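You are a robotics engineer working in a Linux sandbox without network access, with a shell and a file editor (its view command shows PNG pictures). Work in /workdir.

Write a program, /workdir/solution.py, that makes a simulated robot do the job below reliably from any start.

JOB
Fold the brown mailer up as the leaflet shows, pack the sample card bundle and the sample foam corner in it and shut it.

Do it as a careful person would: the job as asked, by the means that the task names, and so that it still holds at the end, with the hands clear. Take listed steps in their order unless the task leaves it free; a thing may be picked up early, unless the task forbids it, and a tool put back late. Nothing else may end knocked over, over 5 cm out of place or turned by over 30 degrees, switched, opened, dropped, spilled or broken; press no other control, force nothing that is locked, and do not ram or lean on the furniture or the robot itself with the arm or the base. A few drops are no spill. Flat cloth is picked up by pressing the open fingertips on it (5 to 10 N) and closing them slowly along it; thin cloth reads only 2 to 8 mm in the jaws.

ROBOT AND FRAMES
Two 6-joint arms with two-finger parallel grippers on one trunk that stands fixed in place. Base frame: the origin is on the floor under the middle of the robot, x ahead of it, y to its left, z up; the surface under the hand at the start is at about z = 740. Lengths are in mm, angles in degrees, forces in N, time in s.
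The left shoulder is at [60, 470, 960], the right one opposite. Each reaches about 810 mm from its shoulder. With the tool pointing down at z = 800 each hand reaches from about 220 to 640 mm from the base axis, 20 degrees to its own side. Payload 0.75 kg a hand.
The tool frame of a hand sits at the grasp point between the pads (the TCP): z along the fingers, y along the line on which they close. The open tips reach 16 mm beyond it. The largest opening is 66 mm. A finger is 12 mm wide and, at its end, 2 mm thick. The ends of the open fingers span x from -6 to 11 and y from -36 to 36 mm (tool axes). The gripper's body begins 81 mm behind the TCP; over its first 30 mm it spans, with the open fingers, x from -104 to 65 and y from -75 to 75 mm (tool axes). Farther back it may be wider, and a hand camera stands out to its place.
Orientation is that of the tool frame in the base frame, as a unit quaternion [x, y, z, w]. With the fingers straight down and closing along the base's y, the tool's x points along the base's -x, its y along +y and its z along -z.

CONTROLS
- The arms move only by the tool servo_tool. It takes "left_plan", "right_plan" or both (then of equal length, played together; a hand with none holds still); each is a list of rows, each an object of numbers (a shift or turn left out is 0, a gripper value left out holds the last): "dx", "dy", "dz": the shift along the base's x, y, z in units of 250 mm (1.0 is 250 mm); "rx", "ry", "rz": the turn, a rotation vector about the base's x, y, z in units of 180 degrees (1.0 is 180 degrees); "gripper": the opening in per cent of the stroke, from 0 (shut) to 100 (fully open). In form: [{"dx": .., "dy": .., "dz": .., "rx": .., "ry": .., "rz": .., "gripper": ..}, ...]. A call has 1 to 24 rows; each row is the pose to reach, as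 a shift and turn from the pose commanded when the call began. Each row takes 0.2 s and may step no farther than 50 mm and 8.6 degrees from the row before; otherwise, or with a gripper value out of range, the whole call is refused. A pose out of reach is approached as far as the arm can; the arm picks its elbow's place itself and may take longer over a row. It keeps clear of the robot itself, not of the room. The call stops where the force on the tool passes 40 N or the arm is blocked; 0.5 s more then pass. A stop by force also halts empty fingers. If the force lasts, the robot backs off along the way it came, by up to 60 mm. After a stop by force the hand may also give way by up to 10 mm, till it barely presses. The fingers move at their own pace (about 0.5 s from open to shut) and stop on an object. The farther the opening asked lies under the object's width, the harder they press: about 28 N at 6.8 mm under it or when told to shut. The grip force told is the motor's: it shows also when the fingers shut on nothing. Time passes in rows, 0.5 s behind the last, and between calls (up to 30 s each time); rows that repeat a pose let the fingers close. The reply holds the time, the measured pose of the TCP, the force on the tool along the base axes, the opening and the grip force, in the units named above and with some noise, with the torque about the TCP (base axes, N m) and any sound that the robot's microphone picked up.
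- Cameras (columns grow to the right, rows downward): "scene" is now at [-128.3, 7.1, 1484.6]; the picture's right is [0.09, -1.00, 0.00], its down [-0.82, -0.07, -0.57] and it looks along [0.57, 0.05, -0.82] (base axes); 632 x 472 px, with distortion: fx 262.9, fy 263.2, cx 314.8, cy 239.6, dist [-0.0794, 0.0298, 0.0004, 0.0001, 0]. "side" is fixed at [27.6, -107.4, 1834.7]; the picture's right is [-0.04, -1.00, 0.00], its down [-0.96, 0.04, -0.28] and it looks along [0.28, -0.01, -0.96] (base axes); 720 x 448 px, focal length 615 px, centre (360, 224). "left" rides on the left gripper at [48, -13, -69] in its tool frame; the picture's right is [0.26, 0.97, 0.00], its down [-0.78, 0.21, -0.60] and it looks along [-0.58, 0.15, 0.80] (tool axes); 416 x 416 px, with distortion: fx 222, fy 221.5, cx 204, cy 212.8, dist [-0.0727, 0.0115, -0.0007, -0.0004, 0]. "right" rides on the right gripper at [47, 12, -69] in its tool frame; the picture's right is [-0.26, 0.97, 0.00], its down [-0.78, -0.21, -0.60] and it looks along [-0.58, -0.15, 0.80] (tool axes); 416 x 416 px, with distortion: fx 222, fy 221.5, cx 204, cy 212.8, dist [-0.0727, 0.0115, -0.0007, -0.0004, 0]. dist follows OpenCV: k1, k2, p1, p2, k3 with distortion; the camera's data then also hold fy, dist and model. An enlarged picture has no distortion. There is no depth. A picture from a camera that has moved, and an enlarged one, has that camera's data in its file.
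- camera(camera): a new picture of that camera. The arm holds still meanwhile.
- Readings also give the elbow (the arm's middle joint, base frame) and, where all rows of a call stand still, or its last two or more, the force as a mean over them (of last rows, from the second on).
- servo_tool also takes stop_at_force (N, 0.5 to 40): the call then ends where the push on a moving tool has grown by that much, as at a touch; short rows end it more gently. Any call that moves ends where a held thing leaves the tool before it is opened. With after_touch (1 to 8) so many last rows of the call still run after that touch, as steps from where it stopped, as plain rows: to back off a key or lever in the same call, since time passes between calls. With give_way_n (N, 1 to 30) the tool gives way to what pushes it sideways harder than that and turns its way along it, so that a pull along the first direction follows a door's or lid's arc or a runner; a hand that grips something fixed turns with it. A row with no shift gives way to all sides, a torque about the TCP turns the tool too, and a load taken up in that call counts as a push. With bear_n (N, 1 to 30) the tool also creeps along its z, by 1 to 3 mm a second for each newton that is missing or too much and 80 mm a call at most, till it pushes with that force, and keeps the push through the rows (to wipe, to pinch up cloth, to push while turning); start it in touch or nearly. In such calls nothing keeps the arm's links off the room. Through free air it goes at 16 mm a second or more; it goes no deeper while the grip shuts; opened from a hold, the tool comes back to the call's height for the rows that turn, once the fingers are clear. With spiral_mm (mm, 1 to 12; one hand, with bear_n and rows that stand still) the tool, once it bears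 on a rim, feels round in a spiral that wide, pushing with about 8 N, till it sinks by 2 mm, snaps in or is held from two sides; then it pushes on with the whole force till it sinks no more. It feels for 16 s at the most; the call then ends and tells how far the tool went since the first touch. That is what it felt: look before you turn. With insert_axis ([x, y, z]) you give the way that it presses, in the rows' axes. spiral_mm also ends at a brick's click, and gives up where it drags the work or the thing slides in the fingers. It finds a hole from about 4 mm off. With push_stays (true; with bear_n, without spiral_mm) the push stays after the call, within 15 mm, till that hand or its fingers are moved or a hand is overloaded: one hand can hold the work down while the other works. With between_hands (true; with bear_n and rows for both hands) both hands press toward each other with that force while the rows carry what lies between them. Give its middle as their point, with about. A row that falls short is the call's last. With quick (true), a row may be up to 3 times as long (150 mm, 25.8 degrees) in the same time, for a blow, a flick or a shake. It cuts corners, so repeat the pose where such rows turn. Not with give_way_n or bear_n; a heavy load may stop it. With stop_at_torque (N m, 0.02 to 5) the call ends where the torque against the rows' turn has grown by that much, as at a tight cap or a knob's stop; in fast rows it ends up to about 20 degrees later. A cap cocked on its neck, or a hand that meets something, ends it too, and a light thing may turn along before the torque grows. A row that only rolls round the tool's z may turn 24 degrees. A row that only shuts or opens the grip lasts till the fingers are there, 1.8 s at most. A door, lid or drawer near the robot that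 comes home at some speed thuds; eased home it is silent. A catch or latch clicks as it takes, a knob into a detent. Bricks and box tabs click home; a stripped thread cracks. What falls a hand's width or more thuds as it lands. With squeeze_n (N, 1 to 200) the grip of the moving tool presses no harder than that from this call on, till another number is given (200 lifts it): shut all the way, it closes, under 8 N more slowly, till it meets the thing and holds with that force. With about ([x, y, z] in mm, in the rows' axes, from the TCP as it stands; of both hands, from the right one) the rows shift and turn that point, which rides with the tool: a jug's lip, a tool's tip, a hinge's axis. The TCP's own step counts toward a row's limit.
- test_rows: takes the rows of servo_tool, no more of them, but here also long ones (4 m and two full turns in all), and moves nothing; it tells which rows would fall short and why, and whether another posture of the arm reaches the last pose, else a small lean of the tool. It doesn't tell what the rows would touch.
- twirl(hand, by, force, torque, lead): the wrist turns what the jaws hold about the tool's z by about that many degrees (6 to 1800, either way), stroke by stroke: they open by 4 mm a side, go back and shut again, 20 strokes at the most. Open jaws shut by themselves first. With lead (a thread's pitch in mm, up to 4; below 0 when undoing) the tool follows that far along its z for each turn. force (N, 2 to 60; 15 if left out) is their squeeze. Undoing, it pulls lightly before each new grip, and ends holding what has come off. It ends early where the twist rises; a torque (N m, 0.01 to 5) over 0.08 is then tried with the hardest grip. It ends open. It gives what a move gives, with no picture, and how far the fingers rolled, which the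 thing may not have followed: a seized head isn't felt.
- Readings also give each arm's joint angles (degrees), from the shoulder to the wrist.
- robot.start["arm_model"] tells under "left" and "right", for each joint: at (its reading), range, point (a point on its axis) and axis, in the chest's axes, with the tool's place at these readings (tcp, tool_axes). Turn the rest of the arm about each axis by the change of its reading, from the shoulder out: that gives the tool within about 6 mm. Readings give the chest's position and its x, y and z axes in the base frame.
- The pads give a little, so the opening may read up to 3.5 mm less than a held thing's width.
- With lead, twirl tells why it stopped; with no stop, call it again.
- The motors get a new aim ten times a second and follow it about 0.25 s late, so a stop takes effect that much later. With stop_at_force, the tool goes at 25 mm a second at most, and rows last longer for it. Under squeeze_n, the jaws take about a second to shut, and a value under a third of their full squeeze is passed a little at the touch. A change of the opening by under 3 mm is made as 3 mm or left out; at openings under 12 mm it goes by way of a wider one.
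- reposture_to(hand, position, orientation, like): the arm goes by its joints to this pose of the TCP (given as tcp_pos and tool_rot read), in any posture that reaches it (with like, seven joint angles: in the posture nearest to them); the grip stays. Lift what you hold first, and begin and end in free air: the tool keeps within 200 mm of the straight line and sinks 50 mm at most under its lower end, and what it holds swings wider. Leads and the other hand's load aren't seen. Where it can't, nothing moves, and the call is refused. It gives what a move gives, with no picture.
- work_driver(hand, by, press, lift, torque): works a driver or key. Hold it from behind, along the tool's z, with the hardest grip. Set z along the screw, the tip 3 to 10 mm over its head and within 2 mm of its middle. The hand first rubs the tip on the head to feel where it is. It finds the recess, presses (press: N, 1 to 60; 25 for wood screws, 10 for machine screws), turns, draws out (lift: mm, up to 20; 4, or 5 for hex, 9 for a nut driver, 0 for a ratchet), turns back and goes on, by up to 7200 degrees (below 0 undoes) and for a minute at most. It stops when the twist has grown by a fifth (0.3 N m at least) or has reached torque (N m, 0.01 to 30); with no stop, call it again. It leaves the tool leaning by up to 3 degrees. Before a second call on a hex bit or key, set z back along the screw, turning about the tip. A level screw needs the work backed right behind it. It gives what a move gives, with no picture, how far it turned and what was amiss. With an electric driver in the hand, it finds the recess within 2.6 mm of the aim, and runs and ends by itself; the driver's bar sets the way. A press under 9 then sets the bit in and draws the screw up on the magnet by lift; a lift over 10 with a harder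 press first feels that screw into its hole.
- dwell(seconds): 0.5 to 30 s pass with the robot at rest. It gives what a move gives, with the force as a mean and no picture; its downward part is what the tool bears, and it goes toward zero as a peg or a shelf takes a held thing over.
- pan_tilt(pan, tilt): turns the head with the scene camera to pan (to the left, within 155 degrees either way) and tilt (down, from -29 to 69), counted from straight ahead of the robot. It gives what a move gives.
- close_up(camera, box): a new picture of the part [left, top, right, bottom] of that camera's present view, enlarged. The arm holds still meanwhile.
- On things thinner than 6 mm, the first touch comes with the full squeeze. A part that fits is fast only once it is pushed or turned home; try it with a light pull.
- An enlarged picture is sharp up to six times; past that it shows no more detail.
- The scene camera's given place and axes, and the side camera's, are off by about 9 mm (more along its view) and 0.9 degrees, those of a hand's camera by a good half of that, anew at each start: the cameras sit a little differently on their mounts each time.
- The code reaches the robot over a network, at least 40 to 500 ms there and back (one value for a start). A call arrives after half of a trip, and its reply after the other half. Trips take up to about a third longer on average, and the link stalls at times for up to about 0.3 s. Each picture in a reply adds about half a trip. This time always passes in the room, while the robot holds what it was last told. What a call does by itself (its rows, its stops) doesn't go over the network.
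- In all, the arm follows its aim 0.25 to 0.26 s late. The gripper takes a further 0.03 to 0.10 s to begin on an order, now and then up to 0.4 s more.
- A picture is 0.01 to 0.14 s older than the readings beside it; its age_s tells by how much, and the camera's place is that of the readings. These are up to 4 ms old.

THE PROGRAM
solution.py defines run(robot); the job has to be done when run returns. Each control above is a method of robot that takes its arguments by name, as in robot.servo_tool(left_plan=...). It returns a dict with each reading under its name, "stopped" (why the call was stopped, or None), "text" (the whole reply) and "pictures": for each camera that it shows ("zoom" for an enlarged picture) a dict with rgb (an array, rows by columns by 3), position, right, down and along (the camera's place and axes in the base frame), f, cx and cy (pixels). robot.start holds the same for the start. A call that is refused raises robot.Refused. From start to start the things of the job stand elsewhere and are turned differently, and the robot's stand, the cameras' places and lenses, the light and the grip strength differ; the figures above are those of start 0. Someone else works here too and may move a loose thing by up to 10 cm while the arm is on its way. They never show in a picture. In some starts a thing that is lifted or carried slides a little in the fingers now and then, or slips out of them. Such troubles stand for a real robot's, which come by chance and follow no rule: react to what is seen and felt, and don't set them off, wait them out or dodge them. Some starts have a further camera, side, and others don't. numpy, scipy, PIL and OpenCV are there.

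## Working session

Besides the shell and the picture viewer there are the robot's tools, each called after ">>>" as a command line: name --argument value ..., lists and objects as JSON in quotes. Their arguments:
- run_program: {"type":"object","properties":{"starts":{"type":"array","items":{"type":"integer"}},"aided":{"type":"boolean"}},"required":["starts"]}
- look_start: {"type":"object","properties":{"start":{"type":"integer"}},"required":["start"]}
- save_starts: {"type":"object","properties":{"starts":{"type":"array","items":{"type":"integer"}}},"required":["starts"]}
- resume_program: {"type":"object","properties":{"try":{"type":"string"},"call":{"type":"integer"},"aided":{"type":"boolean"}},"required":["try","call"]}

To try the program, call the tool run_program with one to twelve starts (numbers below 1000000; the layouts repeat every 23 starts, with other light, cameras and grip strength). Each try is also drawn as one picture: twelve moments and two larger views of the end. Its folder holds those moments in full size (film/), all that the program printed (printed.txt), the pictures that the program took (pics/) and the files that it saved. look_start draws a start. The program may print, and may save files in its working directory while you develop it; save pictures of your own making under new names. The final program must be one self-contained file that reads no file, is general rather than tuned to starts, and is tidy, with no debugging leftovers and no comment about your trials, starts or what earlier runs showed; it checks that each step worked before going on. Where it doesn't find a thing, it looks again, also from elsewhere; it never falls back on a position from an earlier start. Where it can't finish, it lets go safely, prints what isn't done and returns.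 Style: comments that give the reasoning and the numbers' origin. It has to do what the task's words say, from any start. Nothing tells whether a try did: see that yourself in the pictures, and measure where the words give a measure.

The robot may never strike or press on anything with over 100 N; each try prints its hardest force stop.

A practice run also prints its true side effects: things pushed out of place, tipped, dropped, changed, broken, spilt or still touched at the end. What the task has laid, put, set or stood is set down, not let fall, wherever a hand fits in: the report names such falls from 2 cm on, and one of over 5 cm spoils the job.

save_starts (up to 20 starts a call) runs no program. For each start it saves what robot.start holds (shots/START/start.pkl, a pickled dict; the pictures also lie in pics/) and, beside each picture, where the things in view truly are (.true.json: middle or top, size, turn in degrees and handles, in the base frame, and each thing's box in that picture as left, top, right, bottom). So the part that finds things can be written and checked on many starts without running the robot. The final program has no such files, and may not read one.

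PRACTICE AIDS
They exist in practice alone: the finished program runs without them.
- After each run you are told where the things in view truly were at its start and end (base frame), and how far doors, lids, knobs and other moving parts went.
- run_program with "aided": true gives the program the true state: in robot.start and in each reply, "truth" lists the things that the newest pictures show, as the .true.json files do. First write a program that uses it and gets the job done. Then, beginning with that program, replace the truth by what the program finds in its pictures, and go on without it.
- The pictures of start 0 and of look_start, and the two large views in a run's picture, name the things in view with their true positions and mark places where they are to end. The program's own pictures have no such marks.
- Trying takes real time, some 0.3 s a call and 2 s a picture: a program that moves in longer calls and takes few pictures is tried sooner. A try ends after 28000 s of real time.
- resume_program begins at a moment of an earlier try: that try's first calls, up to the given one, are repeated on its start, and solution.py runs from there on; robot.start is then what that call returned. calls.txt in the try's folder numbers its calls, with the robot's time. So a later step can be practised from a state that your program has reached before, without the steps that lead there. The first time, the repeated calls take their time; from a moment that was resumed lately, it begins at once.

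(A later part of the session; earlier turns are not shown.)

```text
truly, parts that move: brown mailer right back ear turns from 90 (shut) to 0 (open) degrees: 0 at the start, -2.3 to 155.1 on the way, 89.5 at the end; brown mailer right lid wing turns from 90 (shut) to 0 (open) degrees: 0 at the start, -1 to 172 on the way, 94.6 at the end; brown mailer right outer wall turns from 90 (shut) to 0 (open) degrees: -0 at the start, -0 to 90.5 on the way, 89.6 at the end; brown mailer right wall top turns from 90 (shut) to 0 (open) degrees: 0 at the start, -1.5 to 95 on the way, 94 at the end; brown mailer back wall turns from 90 (shut) to 0 (open) degrees: -0 at the start, -0 to 121.4 on the way, 90 at the end; brown mailer right inner wall turns from 90 (shut) to 0 (open) degrees: 0 at the start, 0 to 131.3 on the way, 85.4 at the end; brown mailer left front ear turns from 90 (shut) to 0 (open) degrees: -0 at the start, -57.8 to 164 on the way, 89.5 at the end; brown mailer lid turns from 90 (shut) to 0 (open) degrees: -0 at the start, -13.3 to 91.4 on the way, 91.4 at the end
The mailer is folded, packed and shut.

start 523: the program ran to its end; ended at 1392 s after 711 calls; force stops 0; side effects: none; picture: runs/124_start523/film.png
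truly, at the start (base frame, mm): brown mailer middle [248.0, 89.0, 741.0], turned -111.0 degrees; sample card bundle middle [371.0, 436.0, 748.0], turned 152.0 degrees; brown mailer inside top [252.0, 88.0, 743.0], turned -111.0 degrees; sample foam corner middle [351.0, -303.0, 748.0], turned -146.0 degrees; brown mailer right lid wing middle [374.0, -71.0, 741.0], turned to 0.0 degrees (shut 90.0, open 0.0); brown mailer right back ear middle [288.0, -49.0, 741.0], turned to 0.0 degrees (shut 90.0, open 0.0); brown mailer lid middle [411.0, 28.0, 741.0], turned to -0.0 degrees (shut 90.0, open 0.0); brown mailer back wall middle [330.0, 58.0, 741.0], turned to -0.0 degrees (shut 90.0, open 0.0); brown mailer right outer wall middle [204.0, -28.0, 741.0], turned to -0.0 degrees (shut 90.0, open 0.0); brown mailer tuck flap middle [489.0, -1.0, 741.0], turned to -0.0 degrees (shut 90.0, open 0.0); brown mailer left inner wall middle [316.0, 271.0, 741.0], turned to 0.0 degrees (shut 90.0, open 0.0); brown mailer right wall top middle [192.0, -61.0, 741.0], turned to 0.0 degrees (shut 90.0, open 0.0); brown mailer right inner wall middle [180.0, -93.0, 741.0], turned to 0.0 degrees (shut 90.0, open 0.0); brown mailer left wall top middle [304.0, 239.0, 741.0], turned to 0.0 degrees (shut 90.0, open 0.0); brown mailer left lid wing middle [448.0, 126.0, 741.0], turned to 0.0 degrees (shut 90.0, open 0.0); brown mailer left back ear middle [369.0, 166.0, 741.0], turned to 0.0 degrees (shut 90.0, open 0.0)
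truly, at the end (base frame, mm): brown mailer middle [349.0, 7.0, 741.0], turned -90.0 degrees; sample card bundle middle [350.0, 44.0, 751.0], turned 87.0 degrees; brown mailer inside top [353.0, 7.0, 743.0], turned -90.0 degrees; sample foam corner middle [345.0, -16.0, 751.0], turned -93.0 degrees; brown mailer left wall top middle [350.0, 98.0, 804.0], turned to 93.9 degrees (shut 90.0, open 0.0); brown mailer right wall top middle [349.0, -83.0, 804.0], turned to 94.1 degrees (shut 90.0, open 0.0); brown mailer left outer wall middle [350.0, 101.0, 773.0], turned to 89.6 degrees (shut 90.0, open 0.0); brown mailer left front ear middle [318.0, 98.0, 772.0], turned to 89.5 degrees (shut 90.0, open 0.0); brown mailer left inner wall middle [350.0, 94.0, 773.0], turned to 85.5 degrees (shut 90.0, open 0.0); brown mailer right outer wall middle [349.0, -86.0, 773.0], turned to 89.6 degrees (shut 90.0, open 0.0); brown mailer left back ear middle [380.0, 97.0, 771.0], turned to 89.5 degrees (shut 90.0, open 0.0); brown mailer left lid wing middle [351.0, 84.0, 780.0], turned to 103.3 degrees (shut 90.0, open 0.0); mailer leaflet middle [609.0, -227.0, 873.0], turned -95.0 degrees; brown mailer right inner wall middle [349.0, -79.0, 773.0], turned to 85.3 degrees (shut 90.0, open 0.0); brown mailer right lid wing middle [350.0, -73.0, 779.0], turned to 93.8 degrees (shut 90.0, open 0.0); brown mailer right back ear middle [380.0, -83.0, 771.0], turned to 89.5 degrees (shut 90.0, open 0.0)
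truly, parts that move: brown mailer right lid wing turns from 90 (shut) to 0 (open) degrees: 0 at the start, -3 to 172 on the way, 93.8 at the end; brown mailer right back ear turns from 90 (shut) to 0 (open) degrees: 0 at the start, -3.5 to 159.5 on the way, 89.5 at the end; brown mailer lid turns from 90 (shut) to 0 (open) degrees: -0 at the start, -14 to 91.5 on the way, 91.4 at the end; brown mailer back wall turns from 90 (shut) to 0 (open) degrees: -0 at the start, -0.9 to 124.8 on the way, 89.1 at the end; brown mailer right outer wall turns from 90 (shut) to 0 (open) degrees: -0 at the start, -0 to 90.5 on the way, 89.6 at the end; brown mailer tuck flap turns from 90 (shut) to 0 (open) degrees: -0 at the start, -0 to 122.9 on the way, 88.2 at the end; brown mailer left inner wall turns from 90 (shut) to 0 (open) degrees: 0 at the start, -0.6 to 134.9 on the way, 85.5 at the end; brown mailer right wall top turns from 90 (shut) to 0 (open) degrees: 0 at the start, -0.4 to 95 on the way, 94.1 at the end
The mailer is folded, packed and shut.

start 526: the program ran to its end; ended at 1538 s after 695 calls; force stops 1, the hardest at 45 N; side effects: none; picture: runs/124_start526/film.png
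truly, at the start (base frame, mm): brown mailer middle [302.0, 71.0, 741.0], turned -92.0 degrees; sample card bundle middle [419.0, 401.0, 748.0], turned -49.0 degrees; brown mailer inside top [306.0, 71.0, 743.0], turned -92.0 degrees; sample foam corner middle [455.0, -176.0, 748.0], turned 13.0 degrees; brown mailer left inner wall middle [308.0, 265.0, 741.0], turned to 0.0 degrees (shut 90.0, open 0.0); brown mailer left back ear middle [392.0, 184.0, 741.0], turned to 0.0 degrees (shut 90.0, open 0.0); brown mailer left wall top middle [307.0, 231.0, 741.0], turned to 0.0 degrees (shut 90.0, open 0.0); brown mailer left lid wing middle [480.0, 171.0, 741.0], turned to 0.0 degrees (shut 90.0, open 0.0); brown mailer left outer wall middle [306.0, 196.0, 741.0], turned to -0.0 degrees (shut 90.0, open 0.0); brown mailer right outer wall middle [298.0, -54.0, 741.0], turned to -0.0 degrees (shut 90.0, open 0.0); brown mailer right wall top middle [297.0, -88.0, 741.0], turned to 0.0 degrees (shut 90.0, open 0.0); brown mailer right inner wall middle [296.0, -123.0, 741.0], turned to 0.0 degrees (shut 90.0, open 0.0); brown mailer right front ear middle [212.0, -41.0, 741.0], turned to -0.0 degrees (shut 90.0, open 0.0); brown mailer right back ear middle [385.0, -46.0, 741.0], turned to 0.0 degrees (shut 90.0, open 0.0); brown mailer front wall middle [215.0, 74.0, 741.0], turned to 0.0 degrees (shut 90.0, open 0.0); brown mailer back wall middle [390.0, 69.0, 741.0], turned to -0.0 degrees (shut 90.0, open 0.0)
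truly, at the end (base frame, mm): brown mailer middle [349.0, 10.0, 741.0], turned -89.0 degrees; sample card bundle middle [349.0, 49.0, 751.0], turned -91.0 degrees; brown mailer inside top [353.0, 10.0, 743.0], turned -89.0 degrees; sample foam corner middle [342.0, -11.0, 751.0], turned -91.0 degrees; brown mailer left wall top middle [347.0, 101.0, 804.0], turned to 94.0 degrees (shut 90.0, open 0.0); brown mailer right wall top middle [350.0, -80.0, 804.0], turned to 94.2 degrees (shut 90.0, open 0.0); brown mailer left outer wall middle [347.0, 104.0, 773.0], turned to 89.6 degrees (shut 90.0, open 0.0); brown mailer left front ear middle [316.0, 100.0, 772.0], turned to 89.5 degrees (shut 90.0, open 0.0); brown mailer right outer wall middle [350.0, -83.0, 773.0], turned to 89.6 degrees (shut 90.0, open 0.0); brown mailer left inner wall middle [348.0, 97.0, 773.0], turned to 85.3 degrees (shut 90.0, open 0.0); brown mailer right front ear middle [318.0, -80.0, 772.0], turned to 89.5 degrees (shut 90.0, open 0.0); brown mailer left back ear middle [378.0, 101.0, 771.0], turned to 89.5 degrees (shut 90.0, open 0.0); brown mailer left lid wing middle [349.0, 87.0, 780.0], turned to 103.3 degrees (shut 90.0, open 0.0); brown mailer right inner wall middle [350.0, -76.0, 773.0], turned to 85.2 degrees (shut 90.0, open 0.0); brown mailer right back ear middle [381.0, -79.0, 771.0], turned to 89.5 degrees (shut 90.0, open 0.0); brown mailer right lid wing middle [351.0, -70.0, 779.0], turned to 95.0 degrees (shut 90.0, open 0.0)
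truly, parts that move: brown mailer left inner wall turns from 90 (shut) to 0 (open) degrees: 0 at the start, -0.6 to 135.3 on the way, 85.3 at the end; brown mailer left back ear turns from 90 (shut) to 0 (open) degrees: 0 at the start, -2 to 155.7 on the way, 89.5 at the end; brown mailer left wall top turns from 90 (shut) to 0 (open) degrees: 0 at the start, -0.8 to 95 on the way, 94 at the end; brown mailer left lid wing turns from 90 (shut) to 0 (open) degrees: 0 at the start, -14 to 172 on the way, 103.3 at the end; brown mailer left outer wall turns from 90 (shut) to 0 (open) degrees: -0 at the start, -0.1 to 90.5 on the way, 89.6 at the end; brown mailer right outer wall turns from 90 (shut) to 0 (open) degrees: -0 at the start, -0.9 to 90.5 on the way, 89.6 at the end; brown mailer right wall top turns from 90 (shut) to 0 (open) degrees: 0 at the start, -3.7 to 95 on the way, 94.2 at the end; brown mailer right inner wall turns from 90 (shut) to 0 (open) degrees: 0 at the start, -0.3 to 130.2 on the way, 85.2 at the end
The mailer is folded, packed and shut.

start 528: the program ran to its end; ended at 1407 s after 718 calls; force stops 0; side effects: none; picture: runs/124_start528/film.png
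truly, at the start (base frame, mm): brown mailer middle [274.0, -75.0, 741.0], turned -64.0 degrees; sample card bundle middle [377.0, 243.0, 748.0], turned 7.0 degrees; brown mailer inside top [277.0, -73.0, 743.0], turned -64.0 degrees; sample foam corner middle [283.0, -391.0, 748.0], turned -101.0 degrees; brown mailer left back ear middle [302.0, 66.0, 741.0], turned to 0.0 degrees (shut 90.0, open 0.0); brown mailer left lid wing middle [385.0, 96.0, 741.0], turned to 0.0 degrees (shut 90.0, open 0.0); brown mailer back wall middle [353.0, -36.0, 741.0], turned to -0.0 degrees (shut 90.0, open 0.0); brown mailer lid middle [431.0, 1.0, 741.0], turned to -0.0 degrees (shut 90.0, open 0.0); brown mailer right wall top middle [343.0, -219.0, 741.0], turned to 0.0 degrees (shut 90.0, open 0.0); brown mailer right inner wall middle [358.0, -250.0, 741.0], turned to 0.0 degrees (shut 90.0, open 0.0); brown mailer right outer wall middle [328.0, -187.0, 741.0], turned to -0.0 degrees (shut 90.0, open 0.0); brown mailer left outer wall middle [219.0, 38.0, 741.0], turned to -0.0 degrees (shut 90.0, open 0.0); brown mailer left wall top middle [204.0, 69.0, 741.0], turned to 0.0 degrees (shut 90.0, open 0.0); brown mailer right back ear middle [402.0, -140.0, 741.0], turned to 0.0 degrees (shut 90.0, open 0.0); brown mailer tuck flap middle [505.0, 37.0, 741.0], turned to -0.0 degrees (shut 90.0, open 0.0); brown mailer right front ear middle [246.0, -216.0, 741.0], turned to -0.0 degrees (shut 90.0, open 0.0)
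truly, at the end (base frame, mm): brown mailer middle [333.0, 12.0, 741.0], turned -91.0 degrees; sample card bundle middle [336.0, 52.0, 751.0], turned -92.0 degrees; brown mailer inside top [337.0, 12.0, 743.0], turned -91.0 degrees; mailer leaflet middle [601.0, -377.0, 873.0], turned -88.0 degrees; brown mailer left wall top middle [334.0, 102.0, 804.0], turned to 93.8 degrees (shut 90.0, open 0.0); brown mailer left outer wall middle [334.0, 105.0, 773.0], turned to 89.6 degrees (shut 90.0, open 0.0); brown mailer left inner wall middle [334.0, 98.0, 773.0], turned to 85.5 degrees (shut 90.0, open 0.0); brown mailer left back ear middle [365.0, 102.0, 771.0], turned to 89.5 degrees (shut 90.0, open 0.0); brown mailer right wall top middle [332.0, -78.0, 804.0], turned to 93.8 degrees (shut 90.0, open 0.0); brown mailer left lid wing middle [335.0, 88.0, 780.0], turned to 103.2 degrees (shut 90.0, open 0.0); brown mailer right outer wall middle [332.0, -82.0, 773.0], turned to 89.6 degrees (shut 90.0, open 0.0); brown mailer right front ear middle [300.0, -78.0, 772.0], turned to 89.5 degrees (shut 90.0, open 0.0); brown mailer right inner wall middle [332.0, -75.0, 773.0], turned to 85.6 degrees (shut 90.0, open 0.0); brown mailer right back ear middle [363.0, -79.0, 771.0], turned to 89.5 degrees (shut 90.0, open 0.0); brown mailer right lid wing middle [333.0, -69.0, 779.0], turned to 94.1 degrees (shut 90.0, open 0.0); brown mailer lid middle [333.0, 12.0, 802.0], turned to 91.4 degrees (shut 90.0, open 0.0)
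truly, parts that move: brown mailer left back ear turns from 90 (shut) to 0 (open) degrees: 0 at the start, -2.2 to 157.9 on the way, 89.5 at the end; brown mailer left lid wing turns from 90 (shut) to 0 (open) degrees: 0 at the start, -14.7 to 172 on the way, 103.2 at the end; brown mailer back wall turns from 90 (shut) to 0 (open) degrees: -0 at the start, -0 to 122 on the way, 88.5 at the end; brown mailer lid turns from 90 (shut) to 0 (open) degrees: -0 at the start, -14.5 to 91.4 on the way, 91.4 at the end; brown mailer right wall top turns from 90 (shut) to 0 (open) degrees: 0 at the start, -1 to 95.1 on the way, 93.8 at the end; brown mailer right inner wall turns from 90 (shut) to 0 (open) degrees: 0 at the start, 0 to 128.1 on the way, 85.6 at the end; brown mailer right outer wall turns from 90 (shut) to 0 (open) degrees: -0 at the start, -0 to 90.5 on the way, 89.6 at the end; brown mailer left outer wall turns from 90 (shut) to 0 (open) degrees: -0 at the start, -0.1 to 90.5 on the way, 89.6 at the end
The mailer is folded, packed and shut.

start 515: the program ran to its end; ended at 1415 s after 738 calls; force stops 2, the hardest at 46 N; side effects: none; picture: runs/124_start515/film.png
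truly, at the start (base frame, mm): brown mailer middle [311.0, -40.0, 741.0], turned -162.0 degrees; sample card bundle middle [613.0, 189.0, 748.0], turned 93.0 degrees; brown mailer inside top [312.0, -43.0, 743.0], turned -162.0 degrees; sample foam corner middle [239.0, -383.0, 748.0], turned 166.0 degrees; mailer leaflet middle [296.0, -602.0, 873.0], turned -135.0 degrees; brown mailer tuck flap middle [389.0, -285.0, 741.0], turned to -0.0 degrees (shut 90.0, open 0.0); brown mailer lid middle [364.0, -206.0, 741.0], turned to -0.0 degrees (shut 90.0, open 0.0); brown mailer right lid wing middle [264.0, -238.0, 741.0], turned to 0.0 degrees (shut 90.0, open 0.0); brown mailer left lid wing middle [464.0, -174.0, 741.0], turned to 0.0 degrees (shut 90.0, open 0.0)
truly, at the end (base frame, mm): brown mailer middle [343.0, -36.0, 741.0], turned -91.0 degrees; sample card bundle middle [345.0, 0.0, 751.0], turned 87.0 degrees; brown mailer inside top [347.0, -36.0, 743.0], turned -91.0 degrees; sample foam corner middle [334.0, -61.0, 751.0], turned -93.0 degrees; mailer leaflet middle [296.0, -602.0, 873.0], turned -135.0 degrees; brown mailer right wall top middle [341.0, -126.0, 804.0], turned to 93.8 degrees (shut 90.0, open 0.0); brown mailer right outer wall middle [341.0, -130.0, 773.0], turned to 89.6 degrees (shut 90.0, open 0.0); brown mailer right front ear middle [310.0, -125.0, 772.0], turned to 89.5 degrees (shut 90.0, open 0.0); brown mailer right inner wall middle [341.0, -122.0, 773.0], turned to 85.6 degrees (shut 90.0, open 0.0); brown mailer right lid wing middle [343.0, -117.0, 779.0], turned to 93.3 degrees (shut 90.0, open 0.0); brown mailer right back ear middle [372.0, -127.0, 771.0], turned to 89.5 degrees (shut 90.0, open 0.0); brown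 mailer left wall top middle [345.0, 54.0, 804.0], turned to 94.2 degrees (shut 90.0, open 0.0); brown mailer left outer wall middle [345.0, 57.0, 773.0], turned to 89.6 degrees (shut 90.0, open 0.0); brown mailer left front ear middle [313.0, 55.0, 772.0], turned to 89.5 degrees (shut 90.0, open 0.0); brown mailer left inner wall middle [345.0, 50.0, 773.0], turned to 85.2 degrees (shut 90.0, open 0.0); brown mailer lid middle [344.0, -36.0, 802.0], turned to 91.4 degrees (shut 90.0, open 0.0)
truly, parts that move: brown mailer tuck flap turns from 90 (shut) to 0 (open) degrees: -0 at the start, -0 to 117.5 on the way, 88.2 at the end; brown mailer lid turns from 90 (shut) to 0 (open) degrees: -0 at the start, -21.9 to 91.4 on the way, 91.4 at the end; brown mailer right lid wing turns from 90 (shut) to 0 (open) degrees: 0 at the start, -1.6 to 172 on the way, 93.3 at the end; brown mailer left lid wing turns from 90 (shut) to 0 (open) degrees: 0 at the start, -13.9 to 172 on the way, 103.3 at the end; brown mailer left front ear turns from 90 (shut) to 0 (open) degrees: -0 at the start, -51.9 to 167.2 on the way, 89.5 at the end; brown mailer front wall turns from 90 (shut) to 0 (open) degrees: 0 at the start, 0 to 154.6 on the way, 89.3 at the end; brown mailer right back ear turns from 90 (shut) to 0 (open) degrees: 0 at the start, -2.6 to 157 on the way, 89.5 at the end; brown mailer back wall turns from 90 (shut) to 0 (open) degrees: -0 at the start, -0.1 to 130.5 on the way, 89.7 at the end
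The mailer is folded, packed and shut.
```

```bash
cd /workdir; ls; ls src; diff -r /tmp/src_120 src | grep -v '^Only' | head -150
```

```text
dev
mont.py
pics
runs
shots
solution.py
src
start0
v
a_geom.py
b_model.py
c_vision.py
d_arm.py
e_find.py
f_cell.py
g_hands.py
h_fold.py
i_pack.py
j_job.py
diff -r /tmp/src_120/h_fold.py src/h_fold.py
331c331
<         """One finger slides in under the lifted inner wall and raises the outer wall to 76 degrees.
---
>         """Raises a side wall that lies too flat to be rolled; from 76 degrees it springs back to 32.
333c333
<         The hand leans outward, so that the finger goes in like a wedge.
---
>         The hand leans outward, so that one finger goes in under the lifted inner wall like a wedge.
334a335,336
>         if self.mailer.folds[f'{hand} outer'] > 26:
>             return
352a355,356
>         self.mailer = self.mailer.but({f'{hand} outer': 32})
>         self.note('left it')
diff -r /tmp/src_120/j_job.py src/j_job.py
167,170d166
<         def lift():
<             self.hold('left', (-12, 0), aim([0.22, 0, -1], [1, -0.2, 0]), 22)
<             self.raise_side('right')
< 
172c168,169
<             # The back ear only goes into the wall if the back wall is held upright.
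---
>             # The back ear only goes into the wall if the back wall is held upright. That comes first, since on its way
>             # down the ear may press a raised wall flat again.
173a171
>             self.raise_side('right')
178d175
<         self.crease('right outer', 20, {'right outer': 34}, self.for_front, lift)
185,190c182,185
<             if self.mailer.folds['left outer'] < 12:
<                 # The wing, which was bent to lift the lid by, would now be in the wall's way.
<                 if self.mailer.folds['left wing'] > 6:
<                     self.turn_wing('left', -14, 0)
<                 self.raise_side('left')
<                 self.mailer = self.mailer.but({'left outer': 32})
---
>             # The wing, which was bent to lift the lid by, would now be in the wall's way.
>             if self.mailer.folds['left outer'] < 12 and self.mailer.folds['left wing'] > 6:
>                 self.turn_wing('left', -14, 0)
>             self.raise_side('left')
```

```bash
cd /workdir; cat /tmp/src_120/j_job.py
```

```text
# ---------------------------------------------------------------- the job
def swept(stations):
    """Points of the flat blank's outline as it is slid through some places."""
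    corners = np.vstack([panel['outline'] for panel in PANELS.values()]) @ np.eye(2, 3)
    return np.vstack([a.toward(b, part).world(corners)
                      for a, b in zip(stations, stations[1:]) for part in np.linspace(0.15, 1, 7)])


class Job(Packer):
    """The steps of the job, each with its check and its repeats."""

    def __init__(self, robot):
        super().__init__(robot)
        self.for_back = self.for_front = self.for_ears = self.for_box = None      # where the mailer is worked on

    def work_place(self, x, y, yaw, footholds):
        """The place nearest to x, y at which the fingertips find the table under the given spots of the mailer."""
        def cost(place):
            short = 6 - depth_in(self.room.table, place.world([(*spot, 0) for spot in footholds])).min()
            return 20 * max(short, 0) + 2 * abs(place.x - x) + abs(place.y - y)

        return min((Mailer(x + dx, y + dy, yaw) for dx in range(0, 31, 10) for dy in range(-100, 1, 10)), key=cost)

    def route(self, goal):
        """Places to slide the blank through so that its lid passes the leaflet."""
        start = self.mailer
        routes = [[goal]] + [[Mailer(start.x, y, yaw), goal]
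                             for y in (goal.y, goal.y + 45) for yaw in (start.yaw, goal.yaw)]
        return max(routes, key=lambda route: min(self.room.off_leaflet(swept([start] + route)), 10) - 2 * len(route))

    def clear(self):
        """Takes both hands off the mailer and to rest."""
        for hand in HANDS:
            if self.arm[hand].push.any():
                self.let_go(hand)
        self.rest(*HANDS)

    def attempt(self, act, place=None):
        """Does a step with the mailer in its place, anew if it was moved meanwhile, and takes the hands away.

        One stop may be the joints' friction; at the second the step is broken off. Returns whether it was carried out.
        """
        for _ in range(4):
            trouble, done, self.patience = None, False, 1
            try:
                if place:
                    self.place(place)
                done = act() is not False
            except (Moved, Blocked) as reason:
                trouble = reason
            self.patience = np.inf
            if trouble:
                self.say('TROUBLE', trouble)
                self.retreat()
            self.clear()
            if not isinstance(trouble, Moved):
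                return done
            self.look()
        raise trouble

    def crease(self, name, least, expected, place, act, tries=4):
        """Works a crease, with the mailer in its place, until it is seen to stay folded by at least so much."""
        while self.mailer.folds[name] < least:
            if tries == 0:
                raise Failed(f'the {name} panel does not stay folded')
            tries -= 1
            self.look(expected if self.attempt(act, place) else {}, [name])

    def loosen(self, name, least, most, hand, place, crease, outward, camera, span):
        """Lifts a flat panel toward most degrees, again and again, until it stays far enough up for a finger."""
        def act():
            tilt = min(54, most - max(self.mailer.folds[name], 0))      # keeps the hand's body 20 mm up
            self.first_lift(hand, self.grip_at(crease, outward, camera), span, tilt)

        self.crease(name, least, {name: least + 5}, place, act, 6)

    def make_space(self):
        """Chooses the work places and takes the two things out of the mailer's way to them.

        At these places both arms reach the parts in hand with the gripper clear of the robot's deck. For the back wall
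        the mailer is turned so that the left arm gets behind the lid; later its front wall faces the robot.
        """
        self.for_back = self.work_place(338, 112, -65, [(60, -120), (-150, 178)])
        self.for_front = self.work_place(395, 10, -90, [(-232, -26), (232, -26), (-125, -95), (125, -95)])
        self.for_box = self.work_place(345, self.for_front.y, -90, [(-235, 0), (235, 0)])
        self.for_ears = Mailer(self.for_box.x - 7, self.for_box.y, -94)
        lying = swept([self.mailer] + self.route(self.for_back))
        later = swept([self.for_back, self.for_front, self.for_box])
        for name in PACKING:
            self.put_aside(name, np.vstack([lying, later[later[:, 0] < 540]]))      # by then the lid is raised
        self.look()
        for place in self.route(self.for_back)[:-1]:
            self.place(place, 25)

    def raise_back_wall(self):
        def act():
            self.hold('right', (75, -41), aim([-0.75, 0, -1], [0, -1, 0]))
            if self.mailer.folds['back'] < 16:
                self.hook_lid()
            self.fold_back()

        # The front wall's first lift needs the room that the lid will take.
        self.loosen('front', 22, 68, 'left', self.for_back, (60, -HALF_Y), (0, -1), [-1, 0, 0], 63)
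        self.loosen('left wing', 10, 45, 'left', self.for_back, (-82, 178), (-1, 0), [0, 1, 0], 56)
        # The lid's weight keeps the wall leaning until the side walls catch its ears.
        self.crease('back', 44, {'back': 58}, self.for_back, act)

    def raise_front_wall(self):
        def act():
            self.hold('right', (76, 20), aim([-0.75, 0.05, -1], [1, 0, 0]), 19)
            if self.mailer.folds['front'] > 42 or self.raise_front('left'):
                self.overfold_front('left')

        # The first lifts of the inner walls need the room that the ears will take.
        for hand, s in SIDE.items():
            self.loosen(f'{hand} inner', 14, 60, hand, self.for_front, (s * 163.1, -26), (s, 0), [0, -1, 0], 63)
        # Leaning out by over 18 degrees, the wall would hold its ears too high for the side walls to roll over.
        expected = {'front': 84, 'left front ear': -30, 'right front ear': -30}
        self.crease('front', 72, expected, self.for_front, act)

    def fold_ear(self, hand, wall, spot, R):
        """Folds one ear while the other hand pins the base at a spot."""
        place, fold = (self.for_front, self.fold_front_ear) if wall == 'front' else (self.for_ears, self.fold_back_ear)

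        def act():
            self.hold(OTHER[hand], spot, R)
            fold(hand)

        ear = f'{hand} {wall} ear'
        self.crease(ear, 68, {ear: 86}, place, act)

    def fold_ears(self):
        """The pinning hand keeps as far from the working one as the ears already folded allow."""
        from_left = aim([0.75, 0, -1], [-0.87, -0.5, 0])
        self.fold_ear('left', 'front', (66, 5), aim([-0.7, 0, -1], [1, 0, 0]))
        self.fold_ear('right', 'front', (-75, 30), from_left)
        self.fold_ear('right', 'back', (-75, 30), from_left)
        self.fold_ear('left', 'back', (20, 0), aim([-0.2, 0, -1], [-1, 0, 0]))

    def lock_side(self, hand, roll):
        """Rolls a side wall in and seats its tabs, until it is seen to stay upright with the hands off."""
        outer, top, inner = (f'{hand} {part}' for part in ('outer', 'top', 'inner'))
        upright = dict.fromkeys((outer, top, inner, 'front', 'back', f'{hand} front ear', f'{hand} back ear'), 90)

        def act():
            # Under a wall that has sprung back there is no room for a finger to slide the mailer by.
            self.place(self.for_front, 12 if self.mailer.folds[top] < 20 else 40)
            roll()
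            self.seat_side(hand)
            self.shift(hand, 0 * UP, OPEN)
            self.shift(hand, [0, -20, 90])

        for _ in range(5):
            # A wall that is not locked springs back, its top strip creased or not, and so does the back wall.
            back = min(self.mailer.folds['back'] + 8, 90)
            sprung = [{outer: 50, top: 39, inner: 71, 'back': back}, {outer: 50, top: 2, inner: 64, 'back': back}]
            self.attempt(act)
            if self.look_among([upright, {}] + sprung, [f'{hand} wing']) is upright:
                # The tabs have caught; a push on the middle of the wall takes them right home.
                self.attempt(lambda: self.hold_wall(hand, -10, 24))
                self.look(upright)
                return
            self.look({}, [outer, 'back'])
        raise Failed(f'the {hand} wall is not locked')

    def lock_right_side(self):
        def lift():
            self.hold('left', (-12, 0), aim([0.22, 0, -1], [1, -0.2, 0]), 22)
            self.raise_side('right')

        def roll():
            # The back ear only goes into the wall if the back wall is held upright.
            self.clamp_ear('left')
            self.roll_side('right')
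            self.shift('left', 0 * UP, 30)
            self.shift('left', [0, -25, 110])

        self.crease('right outer', 20, {'right outer': 34}, self.for_front, lift)
        self.look({}, ['back'])
        self.lock_side('right', roll)

    def lock_left_side(self):
        def roll():
            self.hold('right', (46, 2), aim([-0.22, 0.28, -1], [0, 1, 0]), 24)
            if self.mailer.folds['left outer'] < 12:
                # The wing, which was bent to lift the lid by, would now be in the wall's way.
                if self.mailer.folds['left wing'] > 6:
                    self.turn_wing('left', -14, 0)
                self.raise_side('left')
                self.mailer = self.mailer.but({'left outer': 32})
            self.roll_side('left')
            # Up between the walls and out past the lid.
            self.shift('right', [4, 0, 14], step=6, free=False)
            self.shift('right', [25, -15, 75])
            self.shift('right', [60, -40, 20])

        self.lock_side('left', roll)

    def pack_both(self):
        """The two things are 123 mm wide together and must end between the wings' lower edges, at X = -68 and 74.

        The open fingers cannot put the bundle that far left, nor the foam right against it, so each is pushed there.
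        """
        self.place(self.for_box)
        for name, end, limit in (('card bundle', -9.5, -30), ('foam corner', 16, 32)):
            self.push_left(self.pack(name, self.for_box), end, limit)
            self.lift_off(PACKING[name][0])

    def survey_lid(self, expected):
        """Measures the lid, its flap and its wings by their silhouettes; returns the scene camera's view.

        From the front a leaning lid looks like a folded flap, so the right hand's camera adds a view from the side.
        A wing that is folded far enough shows in neither, and keeps its expected angle unless it is seen to stand out.
        """
        front = self.look(expected)
        self.swing(right=self.way([265, -10, 300], aim([-0.15, 0, -1], [1, 0, 0]), OPEN))
        side = self.hand_view('right')
        side = View(side.data, white_balance(side)).at(side.position, side.axes)
        self.rest('right')
        self.mailer = fit_lid([front, side], self.mailer)
        self.say('lid', *[self.mailer.folds[name] for name in carried('lid')])
        return front

    def crease_lid(self):
        """Does whatever is still to do until the lid stands upright with its wings and its flap folded in."""
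        def upright():
            self.hold_edge('left', -10, 18)
            self.open_lid('right')

        def wing(hand):
            self.hold_wall(OTHER[hand], -20, 20)
            # Turned to 110 degrees, a wing springs back to 58, where the pinch can take it up.
            if self.mailer.folds[f'{hand} wing'] < 48 and not self.turn_wing(hand, 110, 58):
                return False
            pinched = self.pinch_wing(hand)
            if pinched and hand == 'left':           # the pinch steadies the lid for its flap
                self.touch('left', Way(*self.arm['left'].pose(), 0, -7 * UP))
                self.let_go('right')
                self.fold_flap('right')
                self.rest('right')
            self.release_wing(hand)
            return pinched

        for _ in range(8):
            folds = self.mailer.folds
            # A wing short of a right angle would come down on the side wall instead of inside it.
            if folds['lid'] > 20:
                act, expected = upright, {}
            elif folds['right wing'] < 85:
                act, expected = functools.partial(wing, 'right'), {'right wing': 95}
            elif folds['left wing'] < 85 or folds['flap'] < 48:
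                act, expected = functools.partial(wing, 'left'), {'left wing': 102}
            else:
                return
            self.survey_lid(expected if self.attempt(act, self.for_box) else {})
        raise Failed('the wings and the flap do not stay folded')

    def fold_wings(self):
        self.survey_lid({'left wing': 0, 'right wing': 0})
        self.crease_lid()

    def is_flush(self, view):
        """Shut, the top is one evenly lit plane right up to the front wall.

        The flap of a lid that is 6 mm ajar shows as a strip half as bright as the top.
        """
        top = [[(X, Y, 66) for X in range(-70, 71, 2)] for Y in range(-51, 47, 2)]
        # A high percentile of each row passes over the print.
        rows = np.percentile(sample(view.bright, view.project(self.mailer.world(top))), 80, axis=1)
        self.say('flush?', rows.min() / rows.max())
        return rows.min() > 0.8 * rows.max()

    def shut(self):
        """Shuts the lid until it is seen to stay flush, with flap and wings inside, after the hands have left."""
        def tuck():
            self.hold_edge('left', -10, 18)
            self.shut_lid('right')

        tucked = False
        for _ in range(5):
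            if tucked:                               # the flap is inside, so a push on the lid is all that is missing
                self.attempt(lambda: self.hold('right', (10, -30, 66), aim([-0.2, 0, -1], [1, 0, 0]), 22))
            else:
                self.crease_lid()
                self.attempt(tuck, self.for_box)
            view = self.survey_lid({'flap': 90})
            folds = self.mailer.folds
            tucked = folds['lid'] > 66 and min(folds[name] for name in carried('lid')[1:]) > 70
            if tucked and folds['lid'] > 84 and self.is_flush(view):
                return
        raise Failed('the lid is not shut')

    def steps(self):
        return [('cal', 'finding the mailer', self.prepare),
                ('space', 'making room', self.make_space),
                ('back', 'raising the back wall', self.raise_back_wall),
                ('front', 'raising the front wall', self.raise_front_wall),
                ('ears', 'folding the ears in', self.fold_ears),
                ('right', 'locking the right wall', self.lock_right_side),
                ('left', 'locking the left wall', self.lock_left_side),
                ('packed', 'packing the card bundle and the foam corner', self.pack_both),
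                ('wings', 'folding the wings and the flap in', self.fold_wings),
                ('shut', 'shutting the lid', self.shut)]

    def back_off(self):
        """Lets go by undoing the last moves, which also puts back what a hand carries, and takes the hands away."""
        self.patience = np.inf
        with contextlib.suppress(Failed, self.robot.Refused):
            self.retreat()
            self.clear()


def run(robot):
    job = Job(robot)
    steps = job.steps()
    for number, (_, _, step) in enumerate(steps):
        try:
            step()
        except Exception as reason:                  # whatever went wrong, the hands must not stay on the work
            job.back_off()
            print(f'Stopped: {reason}. Not done:', ', '.join(title for _, title, _ in steps[number:]) + '.')
            return
    print('The mailer is folded, packed and shut.')
```

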